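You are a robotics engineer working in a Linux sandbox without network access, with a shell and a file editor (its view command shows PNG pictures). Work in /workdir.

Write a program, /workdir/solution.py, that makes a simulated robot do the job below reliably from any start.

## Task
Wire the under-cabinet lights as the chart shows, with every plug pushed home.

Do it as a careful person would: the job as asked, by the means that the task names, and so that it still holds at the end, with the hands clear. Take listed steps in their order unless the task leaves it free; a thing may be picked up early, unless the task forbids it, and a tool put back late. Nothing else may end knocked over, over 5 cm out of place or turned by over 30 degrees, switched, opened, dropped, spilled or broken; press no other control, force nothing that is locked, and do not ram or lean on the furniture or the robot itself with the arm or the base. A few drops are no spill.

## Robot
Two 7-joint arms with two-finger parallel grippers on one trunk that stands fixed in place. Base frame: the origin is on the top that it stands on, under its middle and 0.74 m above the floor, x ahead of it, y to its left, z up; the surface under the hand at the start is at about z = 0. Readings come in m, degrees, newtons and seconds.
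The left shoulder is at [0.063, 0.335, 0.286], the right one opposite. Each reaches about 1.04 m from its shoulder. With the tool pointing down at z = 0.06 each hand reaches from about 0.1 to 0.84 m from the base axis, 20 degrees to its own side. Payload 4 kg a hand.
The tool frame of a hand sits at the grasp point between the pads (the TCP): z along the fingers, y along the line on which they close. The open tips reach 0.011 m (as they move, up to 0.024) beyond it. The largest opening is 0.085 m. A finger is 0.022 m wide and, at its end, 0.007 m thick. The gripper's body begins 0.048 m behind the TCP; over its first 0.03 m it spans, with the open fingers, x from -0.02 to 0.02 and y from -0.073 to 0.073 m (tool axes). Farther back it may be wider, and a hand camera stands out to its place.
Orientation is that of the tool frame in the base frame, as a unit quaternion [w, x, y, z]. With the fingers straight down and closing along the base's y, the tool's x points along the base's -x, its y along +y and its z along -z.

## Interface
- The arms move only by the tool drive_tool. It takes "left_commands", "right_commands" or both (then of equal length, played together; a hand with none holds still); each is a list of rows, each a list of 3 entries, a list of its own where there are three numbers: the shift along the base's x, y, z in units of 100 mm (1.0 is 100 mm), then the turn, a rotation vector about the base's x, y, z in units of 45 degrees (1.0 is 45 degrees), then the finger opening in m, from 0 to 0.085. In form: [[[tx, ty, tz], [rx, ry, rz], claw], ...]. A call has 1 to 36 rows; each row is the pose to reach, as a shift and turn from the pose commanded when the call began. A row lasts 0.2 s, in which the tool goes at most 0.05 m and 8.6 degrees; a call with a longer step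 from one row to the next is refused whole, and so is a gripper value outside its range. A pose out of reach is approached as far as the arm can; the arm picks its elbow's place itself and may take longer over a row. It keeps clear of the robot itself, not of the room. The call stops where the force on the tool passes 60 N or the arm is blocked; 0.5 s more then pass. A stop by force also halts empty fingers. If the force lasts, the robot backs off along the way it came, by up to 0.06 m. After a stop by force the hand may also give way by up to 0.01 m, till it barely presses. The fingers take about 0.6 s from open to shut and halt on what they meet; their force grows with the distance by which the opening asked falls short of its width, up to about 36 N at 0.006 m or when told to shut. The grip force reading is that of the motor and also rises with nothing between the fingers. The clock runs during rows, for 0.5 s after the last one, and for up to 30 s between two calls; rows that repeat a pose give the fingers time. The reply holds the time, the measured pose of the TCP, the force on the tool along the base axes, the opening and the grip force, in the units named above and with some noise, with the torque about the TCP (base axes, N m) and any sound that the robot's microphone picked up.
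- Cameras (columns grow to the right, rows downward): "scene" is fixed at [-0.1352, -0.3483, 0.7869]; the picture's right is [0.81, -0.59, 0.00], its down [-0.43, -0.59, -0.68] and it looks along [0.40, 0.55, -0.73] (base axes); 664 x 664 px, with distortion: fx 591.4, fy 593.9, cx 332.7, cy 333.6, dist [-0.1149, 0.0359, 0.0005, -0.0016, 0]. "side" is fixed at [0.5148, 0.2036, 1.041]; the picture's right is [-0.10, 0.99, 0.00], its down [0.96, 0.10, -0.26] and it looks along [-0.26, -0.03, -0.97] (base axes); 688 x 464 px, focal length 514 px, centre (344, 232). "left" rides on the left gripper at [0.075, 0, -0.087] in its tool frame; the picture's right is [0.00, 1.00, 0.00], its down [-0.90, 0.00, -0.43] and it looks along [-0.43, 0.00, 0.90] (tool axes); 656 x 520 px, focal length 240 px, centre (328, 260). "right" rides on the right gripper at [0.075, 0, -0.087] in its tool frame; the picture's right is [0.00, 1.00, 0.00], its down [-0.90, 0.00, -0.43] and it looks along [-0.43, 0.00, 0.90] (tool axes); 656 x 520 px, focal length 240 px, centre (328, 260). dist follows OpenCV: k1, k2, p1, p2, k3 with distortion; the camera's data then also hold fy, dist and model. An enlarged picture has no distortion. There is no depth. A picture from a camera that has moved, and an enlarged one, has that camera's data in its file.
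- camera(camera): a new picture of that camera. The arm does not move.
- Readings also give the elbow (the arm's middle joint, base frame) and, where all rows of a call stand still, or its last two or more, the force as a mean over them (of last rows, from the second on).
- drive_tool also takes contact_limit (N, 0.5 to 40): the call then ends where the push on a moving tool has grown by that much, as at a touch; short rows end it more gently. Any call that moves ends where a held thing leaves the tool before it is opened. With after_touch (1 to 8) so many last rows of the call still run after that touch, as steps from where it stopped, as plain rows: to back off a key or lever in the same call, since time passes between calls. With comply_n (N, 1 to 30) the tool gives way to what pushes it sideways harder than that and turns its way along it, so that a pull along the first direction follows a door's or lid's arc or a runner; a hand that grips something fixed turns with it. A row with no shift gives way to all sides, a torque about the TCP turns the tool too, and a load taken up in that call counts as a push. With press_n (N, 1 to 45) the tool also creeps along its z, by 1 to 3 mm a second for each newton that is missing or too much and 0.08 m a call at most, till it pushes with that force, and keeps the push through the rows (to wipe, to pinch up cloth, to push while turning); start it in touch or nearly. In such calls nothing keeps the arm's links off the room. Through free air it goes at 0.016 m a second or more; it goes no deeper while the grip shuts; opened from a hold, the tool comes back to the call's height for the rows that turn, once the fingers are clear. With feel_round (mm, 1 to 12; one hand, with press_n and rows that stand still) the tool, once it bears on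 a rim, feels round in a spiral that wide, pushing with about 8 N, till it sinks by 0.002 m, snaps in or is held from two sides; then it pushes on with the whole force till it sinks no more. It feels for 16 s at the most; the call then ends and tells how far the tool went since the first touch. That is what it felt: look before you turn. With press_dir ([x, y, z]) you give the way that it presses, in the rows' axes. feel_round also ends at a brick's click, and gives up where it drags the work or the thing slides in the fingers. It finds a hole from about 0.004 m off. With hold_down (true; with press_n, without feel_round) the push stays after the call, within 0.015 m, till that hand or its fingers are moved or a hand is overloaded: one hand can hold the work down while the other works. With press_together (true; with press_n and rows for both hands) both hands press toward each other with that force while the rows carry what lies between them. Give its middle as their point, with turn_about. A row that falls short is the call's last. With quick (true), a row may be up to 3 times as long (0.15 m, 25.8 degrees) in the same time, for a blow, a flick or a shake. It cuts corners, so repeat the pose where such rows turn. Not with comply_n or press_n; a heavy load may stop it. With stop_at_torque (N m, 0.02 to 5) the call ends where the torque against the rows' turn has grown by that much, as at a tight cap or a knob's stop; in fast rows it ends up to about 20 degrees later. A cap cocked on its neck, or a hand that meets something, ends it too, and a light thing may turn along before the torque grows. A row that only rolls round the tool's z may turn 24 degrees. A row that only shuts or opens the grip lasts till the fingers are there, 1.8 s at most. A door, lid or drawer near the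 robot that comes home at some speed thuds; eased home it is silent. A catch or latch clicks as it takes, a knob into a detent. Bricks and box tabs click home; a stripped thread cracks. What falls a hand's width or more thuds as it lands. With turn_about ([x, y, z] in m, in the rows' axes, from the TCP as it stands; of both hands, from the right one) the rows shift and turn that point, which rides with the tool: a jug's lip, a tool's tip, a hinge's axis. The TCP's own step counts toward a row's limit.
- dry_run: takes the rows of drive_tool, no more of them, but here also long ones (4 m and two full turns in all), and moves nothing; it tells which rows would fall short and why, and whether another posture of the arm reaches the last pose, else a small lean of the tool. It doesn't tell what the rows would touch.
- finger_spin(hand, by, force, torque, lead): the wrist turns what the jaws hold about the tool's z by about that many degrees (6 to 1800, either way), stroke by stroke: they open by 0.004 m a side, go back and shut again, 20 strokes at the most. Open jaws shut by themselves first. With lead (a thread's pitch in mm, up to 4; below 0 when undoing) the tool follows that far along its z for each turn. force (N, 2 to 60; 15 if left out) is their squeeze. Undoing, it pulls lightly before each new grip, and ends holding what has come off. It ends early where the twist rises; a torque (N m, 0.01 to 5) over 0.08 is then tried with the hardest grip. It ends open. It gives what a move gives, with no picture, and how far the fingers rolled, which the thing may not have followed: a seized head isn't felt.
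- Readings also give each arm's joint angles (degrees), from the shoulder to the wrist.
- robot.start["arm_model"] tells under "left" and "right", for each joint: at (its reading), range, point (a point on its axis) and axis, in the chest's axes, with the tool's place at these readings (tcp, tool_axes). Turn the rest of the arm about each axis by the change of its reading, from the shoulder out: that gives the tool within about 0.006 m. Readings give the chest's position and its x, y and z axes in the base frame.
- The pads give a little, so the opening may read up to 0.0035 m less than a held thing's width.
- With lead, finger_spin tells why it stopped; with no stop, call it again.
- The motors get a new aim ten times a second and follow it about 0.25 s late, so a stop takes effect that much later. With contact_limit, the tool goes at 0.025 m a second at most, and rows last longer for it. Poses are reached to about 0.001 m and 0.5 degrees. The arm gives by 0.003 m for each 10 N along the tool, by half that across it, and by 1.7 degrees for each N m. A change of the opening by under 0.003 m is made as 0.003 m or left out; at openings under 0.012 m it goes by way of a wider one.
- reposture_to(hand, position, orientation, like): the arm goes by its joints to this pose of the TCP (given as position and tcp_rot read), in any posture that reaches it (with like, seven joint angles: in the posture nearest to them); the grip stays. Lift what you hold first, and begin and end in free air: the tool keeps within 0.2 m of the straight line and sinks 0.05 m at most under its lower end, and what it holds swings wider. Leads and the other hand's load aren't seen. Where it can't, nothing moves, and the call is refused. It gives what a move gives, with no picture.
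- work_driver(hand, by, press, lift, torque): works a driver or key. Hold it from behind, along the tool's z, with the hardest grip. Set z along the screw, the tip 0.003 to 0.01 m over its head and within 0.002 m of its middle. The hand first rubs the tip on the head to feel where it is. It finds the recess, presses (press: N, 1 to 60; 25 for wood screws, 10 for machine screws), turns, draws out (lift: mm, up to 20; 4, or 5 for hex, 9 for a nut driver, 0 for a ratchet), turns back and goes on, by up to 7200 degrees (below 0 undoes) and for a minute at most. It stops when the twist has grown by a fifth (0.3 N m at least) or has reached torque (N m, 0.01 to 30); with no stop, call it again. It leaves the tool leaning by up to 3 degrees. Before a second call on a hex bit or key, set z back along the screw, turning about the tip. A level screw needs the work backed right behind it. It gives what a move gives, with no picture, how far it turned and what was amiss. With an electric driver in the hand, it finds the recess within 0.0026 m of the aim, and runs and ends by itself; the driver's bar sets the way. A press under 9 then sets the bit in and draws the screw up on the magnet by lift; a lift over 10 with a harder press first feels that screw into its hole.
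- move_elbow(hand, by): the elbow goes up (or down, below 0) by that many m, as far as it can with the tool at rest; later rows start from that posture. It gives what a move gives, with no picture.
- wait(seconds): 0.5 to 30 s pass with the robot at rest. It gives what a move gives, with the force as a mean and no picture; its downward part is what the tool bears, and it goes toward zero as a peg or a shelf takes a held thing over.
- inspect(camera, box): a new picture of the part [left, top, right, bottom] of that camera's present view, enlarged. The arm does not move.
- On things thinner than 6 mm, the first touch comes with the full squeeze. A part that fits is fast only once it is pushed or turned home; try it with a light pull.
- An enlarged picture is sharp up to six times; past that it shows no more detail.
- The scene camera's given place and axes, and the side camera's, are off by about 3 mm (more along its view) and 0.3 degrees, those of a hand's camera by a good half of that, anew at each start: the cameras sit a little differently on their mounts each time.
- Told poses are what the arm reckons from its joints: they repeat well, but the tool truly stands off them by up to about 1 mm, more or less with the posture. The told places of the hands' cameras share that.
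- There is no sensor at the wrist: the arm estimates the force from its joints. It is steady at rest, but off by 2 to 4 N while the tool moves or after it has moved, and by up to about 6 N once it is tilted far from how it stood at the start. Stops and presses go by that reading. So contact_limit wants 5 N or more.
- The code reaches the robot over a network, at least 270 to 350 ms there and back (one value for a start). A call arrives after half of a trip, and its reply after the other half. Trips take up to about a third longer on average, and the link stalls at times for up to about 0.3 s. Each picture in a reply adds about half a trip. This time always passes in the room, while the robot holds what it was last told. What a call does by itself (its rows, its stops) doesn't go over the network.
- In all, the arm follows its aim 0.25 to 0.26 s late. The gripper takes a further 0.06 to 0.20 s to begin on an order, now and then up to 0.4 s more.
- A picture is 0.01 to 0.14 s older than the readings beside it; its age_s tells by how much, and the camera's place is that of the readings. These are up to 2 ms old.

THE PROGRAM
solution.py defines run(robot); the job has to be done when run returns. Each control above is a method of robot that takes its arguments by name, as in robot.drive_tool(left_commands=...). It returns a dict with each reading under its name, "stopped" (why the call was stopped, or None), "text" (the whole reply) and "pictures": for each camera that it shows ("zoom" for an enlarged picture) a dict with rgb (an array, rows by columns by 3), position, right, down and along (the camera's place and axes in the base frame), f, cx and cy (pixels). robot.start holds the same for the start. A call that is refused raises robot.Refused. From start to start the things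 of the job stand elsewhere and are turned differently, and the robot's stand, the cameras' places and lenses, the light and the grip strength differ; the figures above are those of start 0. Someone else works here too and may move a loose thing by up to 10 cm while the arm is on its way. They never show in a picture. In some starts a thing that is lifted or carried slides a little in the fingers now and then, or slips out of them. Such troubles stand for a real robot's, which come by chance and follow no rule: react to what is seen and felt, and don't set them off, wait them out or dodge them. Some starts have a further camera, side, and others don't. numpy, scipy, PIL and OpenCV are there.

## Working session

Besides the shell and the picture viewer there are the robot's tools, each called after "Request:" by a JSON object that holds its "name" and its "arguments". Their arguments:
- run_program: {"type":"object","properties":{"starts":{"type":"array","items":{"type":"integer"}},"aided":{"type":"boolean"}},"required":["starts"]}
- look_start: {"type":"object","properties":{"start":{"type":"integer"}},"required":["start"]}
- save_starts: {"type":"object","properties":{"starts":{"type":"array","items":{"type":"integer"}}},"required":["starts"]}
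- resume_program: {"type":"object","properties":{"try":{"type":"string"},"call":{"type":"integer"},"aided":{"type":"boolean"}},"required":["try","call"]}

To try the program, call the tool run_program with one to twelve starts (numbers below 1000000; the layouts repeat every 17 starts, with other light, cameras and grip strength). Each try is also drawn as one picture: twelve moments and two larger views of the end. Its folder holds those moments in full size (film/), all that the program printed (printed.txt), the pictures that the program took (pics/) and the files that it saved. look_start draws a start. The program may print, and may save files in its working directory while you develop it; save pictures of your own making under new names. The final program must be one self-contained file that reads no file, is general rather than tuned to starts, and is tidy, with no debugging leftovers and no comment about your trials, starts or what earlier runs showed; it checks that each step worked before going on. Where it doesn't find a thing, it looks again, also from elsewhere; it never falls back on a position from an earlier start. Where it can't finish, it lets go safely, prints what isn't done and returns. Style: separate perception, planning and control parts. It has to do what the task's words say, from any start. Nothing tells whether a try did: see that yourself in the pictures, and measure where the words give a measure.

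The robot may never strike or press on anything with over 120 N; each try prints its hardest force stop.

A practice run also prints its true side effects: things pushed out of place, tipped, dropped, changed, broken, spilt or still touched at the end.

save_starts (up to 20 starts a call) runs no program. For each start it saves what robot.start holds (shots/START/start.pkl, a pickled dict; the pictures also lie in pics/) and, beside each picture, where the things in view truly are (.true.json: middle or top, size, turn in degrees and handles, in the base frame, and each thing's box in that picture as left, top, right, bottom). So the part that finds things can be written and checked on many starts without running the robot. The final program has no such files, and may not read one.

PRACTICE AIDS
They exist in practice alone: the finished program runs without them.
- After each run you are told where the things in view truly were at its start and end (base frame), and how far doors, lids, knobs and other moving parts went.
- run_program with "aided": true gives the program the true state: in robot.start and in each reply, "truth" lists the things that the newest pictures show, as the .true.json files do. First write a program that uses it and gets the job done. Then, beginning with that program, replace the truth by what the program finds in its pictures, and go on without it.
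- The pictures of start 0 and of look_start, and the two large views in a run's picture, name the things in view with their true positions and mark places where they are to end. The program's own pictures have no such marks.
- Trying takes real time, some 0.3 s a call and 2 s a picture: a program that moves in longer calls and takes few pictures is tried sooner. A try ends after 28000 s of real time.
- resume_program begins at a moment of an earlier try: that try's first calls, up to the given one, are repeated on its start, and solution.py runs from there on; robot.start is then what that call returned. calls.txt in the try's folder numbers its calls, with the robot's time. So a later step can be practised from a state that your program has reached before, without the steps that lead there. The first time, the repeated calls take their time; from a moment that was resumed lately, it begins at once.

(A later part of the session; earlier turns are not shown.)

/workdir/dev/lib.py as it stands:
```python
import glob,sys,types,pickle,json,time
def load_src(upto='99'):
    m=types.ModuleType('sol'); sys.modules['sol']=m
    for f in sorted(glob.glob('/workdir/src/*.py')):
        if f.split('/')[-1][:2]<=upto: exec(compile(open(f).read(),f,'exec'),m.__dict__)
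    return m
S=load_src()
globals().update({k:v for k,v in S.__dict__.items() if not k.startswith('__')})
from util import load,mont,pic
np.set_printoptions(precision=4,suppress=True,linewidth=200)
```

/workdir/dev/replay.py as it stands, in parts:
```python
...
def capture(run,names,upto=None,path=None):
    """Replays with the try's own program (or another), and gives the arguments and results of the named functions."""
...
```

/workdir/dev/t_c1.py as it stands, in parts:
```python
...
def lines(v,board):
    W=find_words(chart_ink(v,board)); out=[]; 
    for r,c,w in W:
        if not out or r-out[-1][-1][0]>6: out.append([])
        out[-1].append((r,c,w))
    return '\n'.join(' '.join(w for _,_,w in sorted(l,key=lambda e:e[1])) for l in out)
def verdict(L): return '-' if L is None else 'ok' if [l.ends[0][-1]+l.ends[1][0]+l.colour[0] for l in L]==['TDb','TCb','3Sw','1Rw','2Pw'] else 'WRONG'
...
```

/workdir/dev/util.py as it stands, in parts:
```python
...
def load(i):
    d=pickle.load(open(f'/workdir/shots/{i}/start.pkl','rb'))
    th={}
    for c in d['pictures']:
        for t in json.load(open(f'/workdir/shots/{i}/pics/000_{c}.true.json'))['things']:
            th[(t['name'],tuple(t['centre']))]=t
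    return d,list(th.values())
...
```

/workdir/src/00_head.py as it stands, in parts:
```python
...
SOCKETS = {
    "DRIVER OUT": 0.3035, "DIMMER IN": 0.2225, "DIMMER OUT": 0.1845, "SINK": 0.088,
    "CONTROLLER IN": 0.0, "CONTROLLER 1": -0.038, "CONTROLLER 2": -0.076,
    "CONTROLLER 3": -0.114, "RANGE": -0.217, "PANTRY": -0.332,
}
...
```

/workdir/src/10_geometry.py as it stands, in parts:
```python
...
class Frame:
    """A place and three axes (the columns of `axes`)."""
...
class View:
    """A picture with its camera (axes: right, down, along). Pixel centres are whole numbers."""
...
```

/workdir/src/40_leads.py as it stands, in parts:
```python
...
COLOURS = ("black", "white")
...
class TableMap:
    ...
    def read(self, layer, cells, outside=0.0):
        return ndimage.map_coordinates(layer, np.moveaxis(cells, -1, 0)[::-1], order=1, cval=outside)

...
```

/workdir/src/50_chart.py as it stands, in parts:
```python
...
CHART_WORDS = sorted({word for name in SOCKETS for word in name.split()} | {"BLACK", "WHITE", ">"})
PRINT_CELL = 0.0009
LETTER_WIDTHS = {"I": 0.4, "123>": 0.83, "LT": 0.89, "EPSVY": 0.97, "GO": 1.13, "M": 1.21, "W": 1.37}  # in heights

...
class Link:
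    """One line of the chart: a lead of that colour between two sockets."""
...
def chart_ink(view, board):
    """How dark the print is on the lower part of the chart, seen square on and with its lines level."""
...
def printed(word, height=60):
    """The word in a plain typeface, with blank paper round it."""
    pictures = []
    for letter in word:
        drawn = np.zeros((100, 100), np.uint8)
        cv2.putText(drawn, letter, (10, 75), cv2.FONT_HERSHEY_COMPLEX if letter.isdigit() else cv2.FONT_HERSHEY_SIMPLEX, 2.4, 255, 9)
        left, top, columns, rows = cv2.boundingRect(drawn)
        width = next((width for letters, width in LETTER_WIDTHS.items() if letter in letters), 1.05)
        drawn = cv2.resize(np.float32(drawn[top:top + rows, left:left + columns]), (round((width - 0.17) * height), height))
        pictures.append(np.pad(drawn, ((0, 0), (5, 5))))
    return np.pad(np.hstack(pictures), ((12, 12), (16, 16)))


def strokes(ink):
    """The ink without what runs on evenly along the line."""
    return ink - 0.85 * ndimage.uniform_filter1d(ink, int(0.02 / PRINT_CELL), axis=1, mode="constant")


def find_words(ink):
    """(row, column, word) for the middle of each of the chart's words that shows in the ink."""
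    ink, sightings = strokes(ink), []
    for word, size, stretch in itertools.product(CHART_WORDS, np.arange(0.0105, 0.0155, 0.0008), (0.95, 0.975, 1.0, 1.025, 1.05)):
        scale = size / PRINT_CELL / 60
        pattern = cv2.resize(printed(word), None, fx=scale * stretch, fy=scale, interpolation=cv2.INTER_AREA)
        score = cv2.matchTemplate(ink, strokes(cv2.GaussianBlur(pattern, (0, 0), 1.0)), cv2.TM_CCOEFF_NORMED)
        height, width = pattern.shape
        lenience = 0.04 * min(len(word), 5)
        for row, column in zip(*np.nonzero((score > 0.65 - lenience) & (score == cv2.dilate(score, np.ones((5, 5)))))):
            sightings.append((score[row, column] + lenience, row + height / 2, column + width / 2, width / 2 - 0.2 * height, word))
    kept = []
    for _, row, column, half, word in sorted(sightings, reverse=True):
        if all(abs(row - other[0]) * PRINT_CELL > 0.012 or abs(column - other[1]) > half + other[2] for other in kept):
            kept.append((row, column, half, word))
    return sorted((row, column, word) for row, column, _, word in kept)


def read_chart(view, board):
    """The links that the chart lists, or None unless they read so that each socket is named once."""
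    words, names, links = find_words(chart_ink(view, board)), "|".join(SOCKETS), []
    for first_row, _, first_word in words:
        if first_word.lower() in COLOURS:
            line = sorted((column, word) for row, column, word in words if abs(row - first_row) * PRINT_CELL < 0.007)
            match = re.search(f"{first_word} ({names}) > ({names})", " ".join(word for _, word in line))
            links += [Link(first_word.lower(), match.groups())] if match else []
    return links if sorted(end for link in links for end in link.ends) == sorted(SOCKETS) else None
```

View /workdir/dev/m1.png

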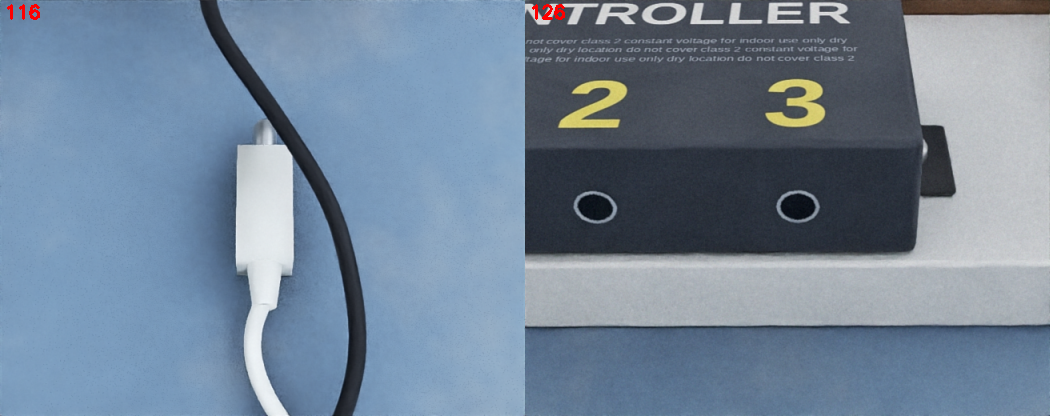

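View /workdir/dev/m0.png

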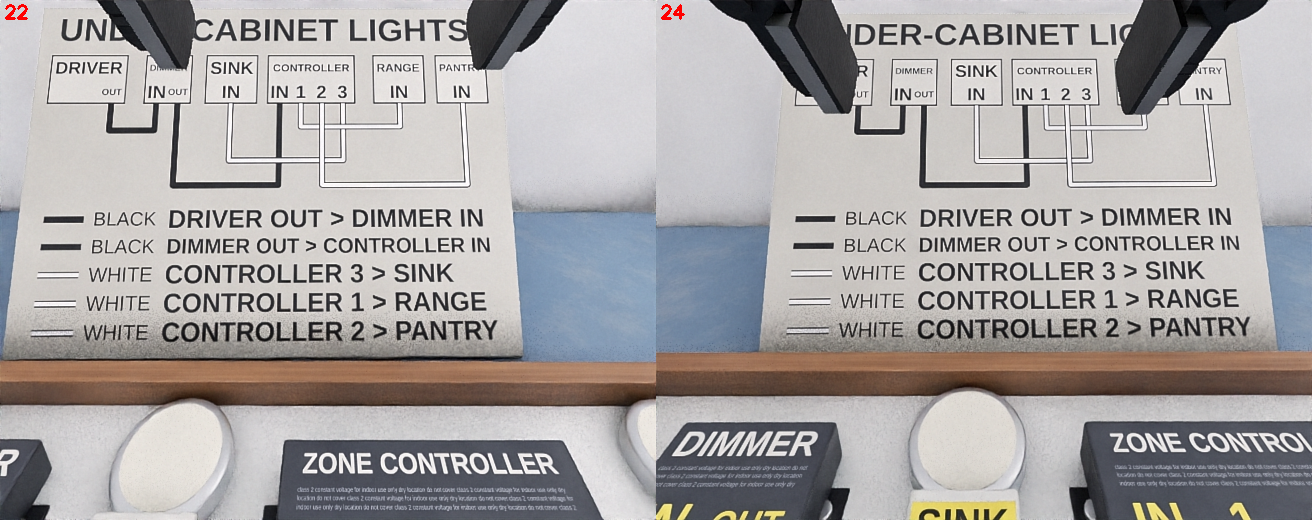

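```bash
cd /workdir; sed -n 88,100p runs/012_start1710/calls.txt | cut -c1-150; cat > solution.py <<'EOF'
import numpy as np
from scipy.spatial.transform import Rotation
def pose(r,h='left'):
    q=r[h+'_tcp_rot']; return np.array(r[h+'_position']),Rotation.from_quat([*q[1:],q[0]])
def show(tag,r):
    p,R=pose(r); print(tag,p,(R*WANT.inv()).as_rotvec(degrees=True).round(1),r['left_force'],r['left_ft_torque'],'snap' in r['text'],r['stopped'])
WANT=Rotation.from_matrix(Rotation.from_euler('Z',90,degrees=True).as_matrix()@np.diag([-1.,1,-1]))
def run(robot):
    r=robot.start; show('start',r)
    r=robot.drive_tool(left_commands=[[[0,0,0],[0,0,0],0.0]]*10,press_n=24,press_dir=[0,1,0]); show('24',r)
    for f in (24,34):
        if 'snap' in r['text']: break
        p,R=pose(r); lean=(R*WANT.inv()).as_rotvec(degrees=True)
        rows=[[[0,0,0],(-lean*s/45).tolist(),0.0] for s in (0.3,0.6,0.9,1.2,1.5,1.5,1.5,1.2,0.9,0.6,0.3,0,0)]
        r=robot.drive_tool(left_commands=rows,press_n=f,press_dir=[0,1,0],turn_about=[0,0.02,-0.02]); show(f'rock{f}',r)
    r=robot.drive_tool(left_commands=[[[0,0,0],[0,0,0],0.0]]*6,press_n=3,press_dir=[0,1,0]); show('3',r)
EOF
cd dev; cat > t_c5.py <<'EOF'
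from lib import *
from replay import Replay,capture
for run in ('012_start1701','012_start1710','012_start1711'):
    g=capture(run,['read_chart'],30)['read_chart']
    for (v,b),out,n,_ in g[:1]:
        w=find_words(chart_ink(v,b)); lines={}
        for r,c,word in w:
            k=next((k for k in lines if abs(k-r)<8),r); lines.setdefault(k,[]).append((c,word))
        print(run,n); [print('  ',k,' '.join(x for _,x in sorted(l))) for k,l in lines.items()]
EOF
python3 t_c5.py
```

```text
88 182.8 s drive_tool
89 183.1 s inspect
90 185.0 s drive_tool
91 186.2 s drive_tool
92 187.9 s drive_tool
93 190.8 s drive_tool
94 193.7 s drive_tool
95 196.5 s drive_tool
96 199.3 s drive_tool
97 202.2 s drive_tool
98 204.2 s drive_tool
99 205.9 s drive_tool
100 207.5 s drive_tool
replay ends at 31
replay ends at 32
012_start1701 22
   8.0 OUT 3 2 1 1
   17.0 3 1 1 2 >
   25.0 1 2 2 1 > 1
   33.0 1 1 1 3 3 3 2 2
   42.0 SINK 3
   52.0 1 3 1 2 1
   60.5 SINK 3
   69.0 1 3 2 1
   79.5 SINK 3 1
   88.0 WHITE BLACK DRIVER OUT > DIMMER IN 1
   102.0 1 1 1
   113.5 WHITE BLACK DIMMER OUT > CONTROLLER IN 1 1
   123.0 1
   136.0 BLACK WHITE CONTROLLER 3 > SINK 1 2 1
   158.0 1 > RANGE 1 1
   166.5 WHITE WHITE CONTROLLER
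   177.0 1 3 1
   190.0 WHITE WHITE CONTROLLER 2 > PANTRY 1 3
   198.0 2 1
   213.0 3
   221.5 DRIVER 1
   234.0 1 2
   242.5 3 1
replay ends at 31
replay ends at 32
012_start1710 23
   8.0 1 > 1 > 1
   18.0 3 1 1 IN
   27.0 OUT 1 1 3 > IN
   35.0 1 > 1 2 1
   43.0 IN 3 2 1 3 3
   53.0 2 1 1
   61.0 1 1 1 1
   71.0 WHITE IN 2 1
   80.0 2 2 BLACK DRIVER OUT > DIMMER IN 2 1 1
   89.0 WHITE 1 1
   99.0 1 1 1
   109.0 SINK BLACK DIMMER OUT > CONTROLLER IN 2
   118.0 1 1 2 1 1 1
   133.0 3 3 WHITE CONTROLLER 3 > SINK 1 1
   141.0 1
   151.0 RANGE 2 1 1
   161.0 WHITE WHITE CONTROLLER 1 > RANGE WHITE
   171.0 1 1 3 3 1
   181.5 BLACK WHITE CONTROLLER 2 > PANTRY > 1
   193.5 2 3 > 1 3 1
   203.0 IN 1
   221.0 2 2 1
   231.0 3
   244.0 1 1
replay ends at 31
replay ends at 32
012_start1711 23
   8.0 3 3 > 1 1 1
   16.0 2 2 2 1 1
   25.0 2 3 1 1 1 > 1 1
   34.0 SINK 1 1 3 1
   45.0 IN > 3 1 1 1
   61.0 3 1 1 > > 1
   70.0 WHITE 1 > >
   79.0 3 1 2
   88.0 BLACK DRIVER OUT > DIMMER IN 2 1
   104.0 SINK 1 1 1
   115.0 2 BLACK DIMMER OUT > CONTROLLER IN 1
   124.0 SINK
   133.0 BLACK > 1
   141.0 WHITE CONTROLLER 3 SINK 1 IN
   149.0 OUT 2 1 1
   164.0 BLACK WHITE CONTROLLER 1 > RANGE 1 1
   174.0 3 1
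   184.0 WHITE > 1 >
   192.0 3 WHITE CONTROLLER 2 PANTRY 1
   200.0 3 1 > 2
   210.0 1
   219.5 1 1 1
   230.0 2 1 1
   247.0 3
```

Request:
{"name": "resume_program", "arguments": {"try": "012_start1710", "call": 93}}

```text
start 1710: the program ran to its end; ended at 199 s after 3 calls; force stops 0; side effects: black link b is still touched; picture: runs/013_start1710/film.png
truly, at the start (base frame, m): black link lead middle [0.35, -0.152, 0.002]; black plug middle [0.283, -0.063, 0.006], turned 23.0 degrees; black plug middle [0.334, -0.041, 0.006], turned 23.0 degrees; black link lead middle [0.533, -0.125, 0.003]; black plug middle [0.443, -0.057, 0.006], turned 44.0 degrees; black plug middle [0.488, -0.023, 0.006], turned 34.0 degrees; white link lead middle [0.533, -0.114, 0.004]; white plug middle [0.552, -0.004, 0.006], turned -28.0 degrees; white plug middle [0.604, -0.027, 0.006], turned -25.0 degrees; white link lead middle [0.656, -0.189, 0.002]; white plug middle [0.635, -0.079, 0.006], turned -3.0 degrees; white plug middle [0.691, -0.083, 0.006], turned -3.0 degrees; white link lead middle [0.836, -0.198, 0.002]; white plug middle [0.864, -0.09, 0.006], turned -30.0 degrees; white plug middle [0.913, -0.117, 0.006], turned -30.0 degrees; wiring chart middle [0.572, 0.329, 0.133], turned -1.0 degrees
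truly, at the end (base frame, m): black link lead middle [0.323, -0.034, 0.013]; black plug middle [0.28, 0.073, 0.031], turned 0.0 degrees; black plug middle [0.361, 0.074, 0.031], turned 0.0 degrees; black link lead middle [0.485, -0.033, 0.013]; black plug middle [0.399, 0.073, 0.031], turned 0.0 degrees; black plug middle [0.583, 0.073, 0.031], turned 0.0 degrees; white link lead middle [0.496, -0.087, 0.003]; white plug middle [0.557, -0.005, 0.006], turned -49.0 degrees; white plug middle [0.6, -0.032, 0.006], turned -50.0 degrees; white link lead middle [0.656, -0.189, 0.002]; white plug middle [0.635, -0.079, 0.006], turned -3.0 degrees; white plug middle [0.691, -0.083, 0.006], turned -3.0 degrees; white link lead middle [0.836, -0.198, 0.002]; white plug middle [0.864, -0.09, 0.006], turned -30.0 degrees; white plug middle [0.913, -0.117, 0.006], turned -30.0 degrees; wiring chart middle [0.572, 0.329, 0.133], turned -1.0 degrees
start [0.5825 0.0632 0.0519] [-1.5 -0.4 -0.6] [3.5, -14.6, -2.9] [-0.24, -0.06, 0.02] False None
24 [0.5825 0.0643 0.0523] [-2.4 -0.5 -1.1] [5.1, -24.6, -6.2] [-0.49, -0.22, -0.08] False None
rock24 [0.5827 0.0688 0.052 ] [-1.8 -0.6 -0.6] [5.0, -24.8, -5.3] [-0.21, -0.21, 0.07] True None
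3 [0.5831 0.0683 0.0515] [-0.3  0.  -0.3] [-1.5, -3.6, 1.0] [-0.03, -0.29, -0.08] False None
```

```bash
cd /workdir/dev; cat > t_c6.py <<'EOF'
from lib import *
from replay import Replay,capture
ims=[]; D=[]
for run in ('012_start1701','012_start1710','012_start1711','012_start1704'):
    g=capture(run,['read_chart'],30)['read_chart']
    for (v,b),out,n,_ in g:
        D.append((run,n,(v.rgb,v.camera.origin,v.camera.axes,v.focal,v.centre),(b.origin,b.axes)))
    (v,b),out,n,_=g[0]
    ink=chart_ink(v,b); im=cv2.cvtColor(np.uint8(255-np.clip(ink*400,0,255)),cv2.COLOR_GRAY2BGR)
    ims.append(im)
pickle.dump(D,open('charts.pkl','wb'))
cv2.imwrite('m0.png',np.vstack(ims))
EOF
python3 t_c6.py >/dev/null; cat t_c1.py
```

```text
from lib import *
from replay import Replay
import multiprocessing as mp
cv2.setNumThreads(1)
def lines(v,board):
    W=find_words(chart_ink(v,board)); out=[]; 
    for r,c,w in W:
        if not out or r-out[-1][-1][0]>6: out.append([])
        out[-1].append((r,c,w))
    return '\n'.join(' '.join(w for _,_,w in sorted(l,key=lambda e:e[1])) for l in out)
def verdict(L): return '-' if L is None else 'ok' if [l.ends[0][-1]+l.ends[1][0]+l.colour[0] for l in L]==['TDb','TCb','3Sw','1Rw','2Pw'] else 'WRONG'
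def job(a):
    s,k,blur,noise,gain=a; rng=np.random.default_rng(s+k)
    R=Replay(f'010_start{s}'); n=sorted(R.pic_of)[k]
    o,a=pickle.load(open(R.dir+'/board.pkl','rb')); board=Frame(o,a)@frame([*rng.normal(0,0.007,2),0],rng.normal(0,1.))
    v=View.of(list(R.reply(n)['pictures'].values())[0])
    if blur: v=replace(v,rgb=np.uint8(np.clip(gain*cv2.GaussianBlur(np.float32(v.rgb),(0,0),blur)+rng.normal(0,noise,v.rgb.shape),0,255)))
    t=time.process_time(); r=verdict(read_chart(v,board)); t=time.process_time()-t
    return r,t,(lines(v,board) if r!='ok' else '')
if __name__=='__main__':
  with mp.Pool(2) as P:
    for k,deg in ((1,(0,0,1)),(0,(0,0,1)),(1,(1.2,4,0.8)),(1,(1.6,6,1.25))):
        res=P.map(job,[(s,k,*deg) for s in (2,6,10,25,31,33)]); print(k,deg,[r[0] for r in res],round(res[0][1],1))
        bad=[r[2] for r in res if r[2]]
        if bad: print(bad[0])
```

View /workdir/dev/m0.png

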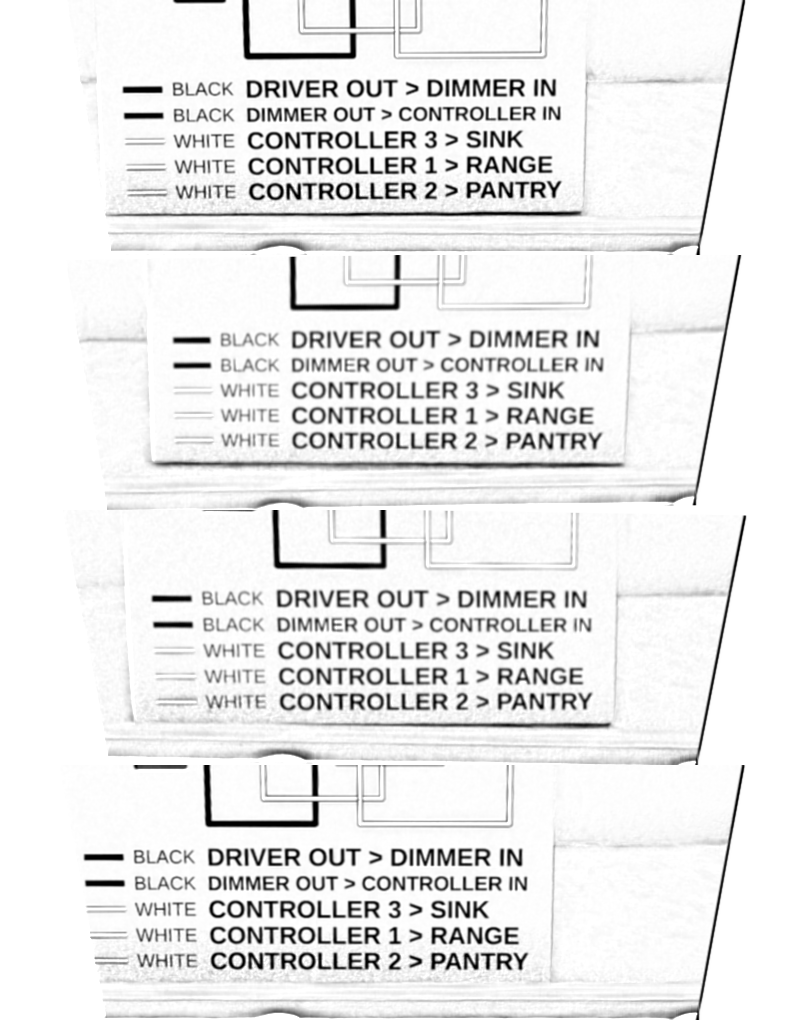

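```bash
cd /workdir; python3 - <<'EOF'
import re
def sub(path, old, new, count=1):
    s=open(path).read(); assert old in s, (path, old[:60]); open(path,'w').write(s.replace(old,new,count))
p='src/50_chart.py'
sub(p,'''    ink, sightings = strokes(ink), []
    for word, size, stretch in itertools.product(CHART_WORDS, np.arange(0.0105, 0.0155, 0.0008), (0.95, 0.975, 1.0, 1.025, 1.05)):
        scale = size / PRINT_CELL / 60
        pattern = cv2.resize(printed(word), None, fx=scale * stretch, fy=scale, interpolation=cv2.INTER_AREA)
        score = cv2.matchTemplate(ink, strokes(cv2.GaussianBlur(pattern, (0, 0), 1.0)), cv2.TM_CCOEFF_NORMED)
        height, width = pattern.shape
        lenience = 0.04 * min(len(word), 5)
        for row, column in zip(*np.nonzero((score > 0.65 - lenience) & (score == cv2.dilate(score, np.ones((5, 5)))))):
            sightings.append((score[row, column] + lenience, row + height / 2, column + width / 2, width / 2 - 0.2 * height, word))
    kept = []
    for _, row, column, half, word in sorted(sightings, reverse=True):
        if all(abs(row - other[0]) * PRINT_CELL > 0.012 or abs(column - other[1]) > half + other[2] for other in kept):
            kept.append((row, column, half, word))
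''','''    ink, sightings = strokes(ink), []
    sizes, stretches = np.arange(0.0105, 0.0155, 0.0008), np.linspace(0.95, 1.05, 5)
    for word, size, stretch in itertools.product(CHART_WORDS, sizes, stretches):
        scale = size / PRINT_CELL / 60
        pattern = cv2.resize(printed(word), None, fx=scale * stretch, fy=scale, interpolation=cv2.INTER_AREA)
        pattern = strokes(cv2.GaussianBlur(pattern, (0, 0), 1.0))
        height, width = pattern.shape
        score = cv2.matchTemplate(ink, pattern, cv2.TM_CCOEFF_NORMED) + 0.04 * min(len(word), 5)
        for row, column in zip(*np.nonzero((score > 0.65) & (score == cv2.dilate(score, np.ones((5, 5)))))):
            if ink[row:row + height, column:column + width].std() > FAINTEST_PRINT:
                sightings.append((score[row, column], row + height / 2, column + width / 2,
                                  width / 2 - 0.2 * height, word))
    kept = []
    for _, row, column, half, word in sorted(sightings, reverse=True):
        if all(abs(row - other[0]) * PRINT_CELL > 0.012 or abs(column - other[1]) > half + other[2] for other in kept):
            kept.append((row, column, half, word))
''')
sub(p,'PRINT_CELL = 0.0009\n','PRINT_CELL, FAINTEST_PRINT = 0.0009, 0.02\n')
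sub(p,'''    words, names, links = find_words(chart_ink(view, board)), "|".join(SOCKETS), []
    for first_row, _, first_word in words:
        if first_word.lower() in COLOURS:
            line = sorted((column, word) for row, column, word in words if abs(row - first_row) * PRINT_CELL < 0.007)
            match = re.search(f"{first_word} ({names}) > ({names})", " ".join(word for _, word in line))
            links += [Link(first_word.lower(), match.groups())] if match else []
''','''    words, names, links = find_words(chart_ink(view, board)), "|".join(SOCKETS), []
    for line_row, _, _ in words:
        line = sorted((column, word) for row, column, word in words if abs(row - line_row) * PRINT_CELL < 0.007)
        match = re.search(f"(BLACK|WHITE) ({names}) > ({names})", " ".join(word for _, word in line))
        link = Link(match[1].lower(), (match[2], match[3])) if match else None
        if link is not None and link not in links:
            links.append(link)
''')
sub(p,'''        cv2.putText(drawn, letter, (10, 75), cv2.FONT_HERSHEY_COMPLEX if letter.isdigit() else cv2.FONT_HERSHEY_SIMPLEX, 2.4, 255, 9)
        left, top, columns, rows = cv2.boundingRect(drawn)
        width = next((width for letters, width in LETTER_WIDTHS.items() if letter in letters), 1.05)
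        drawn = cv2.resize(np.float32(drawn[top:top + rows, left:left + columns]), (round((width - 0.17) * height), height))
        pictures.append(np.pad(drawn, ((0, 0), (5, 5))))
''','''        face = cv2.FONT_HERSHEY_COMPLEX if letter.isdigit() else cv2.FONT_HERSHEY_SIMPLEX
        cv2.putText(drawn, letter, (10, 75), face, 2.4, 255, 9)
        left, top, columns, rows = cv2.boundingRect(drawn)
        glyph = np.float32(drawn[top:top + rows, left:left + columns])
        width = next((width for letters, width in LETTER_WIDTHS.items() if letter in letters), 1.05)
        pictures.append(np.pad(cv2.resize(glyph, (round((width - 0.17) * height), height)), ((0, 0), (5, 5))))
''')
EOF
cd dev; cat > t_c7.py <<'EOF'
from lib import *
from t_c1 import lines,verdict
import multiprocessing as mp
D=pickle.load(open('charts.pkl','rb'))
def job(a):
    k,blur,noise,gain=a; rng=np.random.default_rng(k)
    run,n,v,b=D[k]; v=View(v[0],Frame(v[1],v[2]),v[3],v[4]); board=Frame(*b)
    if blur: v=replace(v,rgb=np.uint8(np.clip(gain*cv2.GaussianBlur(np.float32(v.rgb),(0,0),blur)+rng.normal(0,noise,v.rgb.shape),0,255)))
    r=verdict(read_chart(v,board)); return r,(lines(v,board) if r!='ok' else '')
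with mp.Pool(2) as P:
    for deg in ((0,0,1),(0.8,4,0.7),(1.2,6,1.2)):
        res=P.map(job,[(k,*deg) for k in range(len(D))]); print(deg,[r[0] for r in res])
        bad=[r[1] for r in res if r[1]]
        if bad: print(bad[0])
EOF
python3 t_c7.py; python3 t_c1.py
```

```text
(0, 0, 1) ['ok', 'ok', 'ok', 'ok', 'ok', 'ok', 'ok']
(0.8, 4, 0.7) ['ok', 'ok', 'ok', 'ok', 'ok', 'ok', 'ok']
(1.2, 6, 1.2) ['ok', 'ok', 'ok', 'ok', 'ok', 'ok', 'ok']
1 (0, 0, 1) ['ok', 'ok', 'ok', 'ok', 'ok', 'ok'] 1.9
0 (0, 0, 1) ['ok', 'ok', 'ok', 'ok', 'ok', 'ok'] 1.9
1 (1.2, 4, 0.8) ['ok', 'ok', 'ok', 'ok', 'ok', 'ok'] 2.0
1 (1.6, 6, 1.25) ['ok', 'ok', '-', 'ok', '-', 'ok'] 2.0
1
1 1
1 1
>
2 BLACK DRIVER OUT > DIMMER IN
2 BLACK DIMMER OUT > CONTROLLER IN 1
2 1
1 CONTROLLER 3 > SINK
2 1
2 WHITE CONTROLLER 1 > RANGE 1
2 WHITE CONTROLLER 2 > PANTRY 1
3 1
1
1
```

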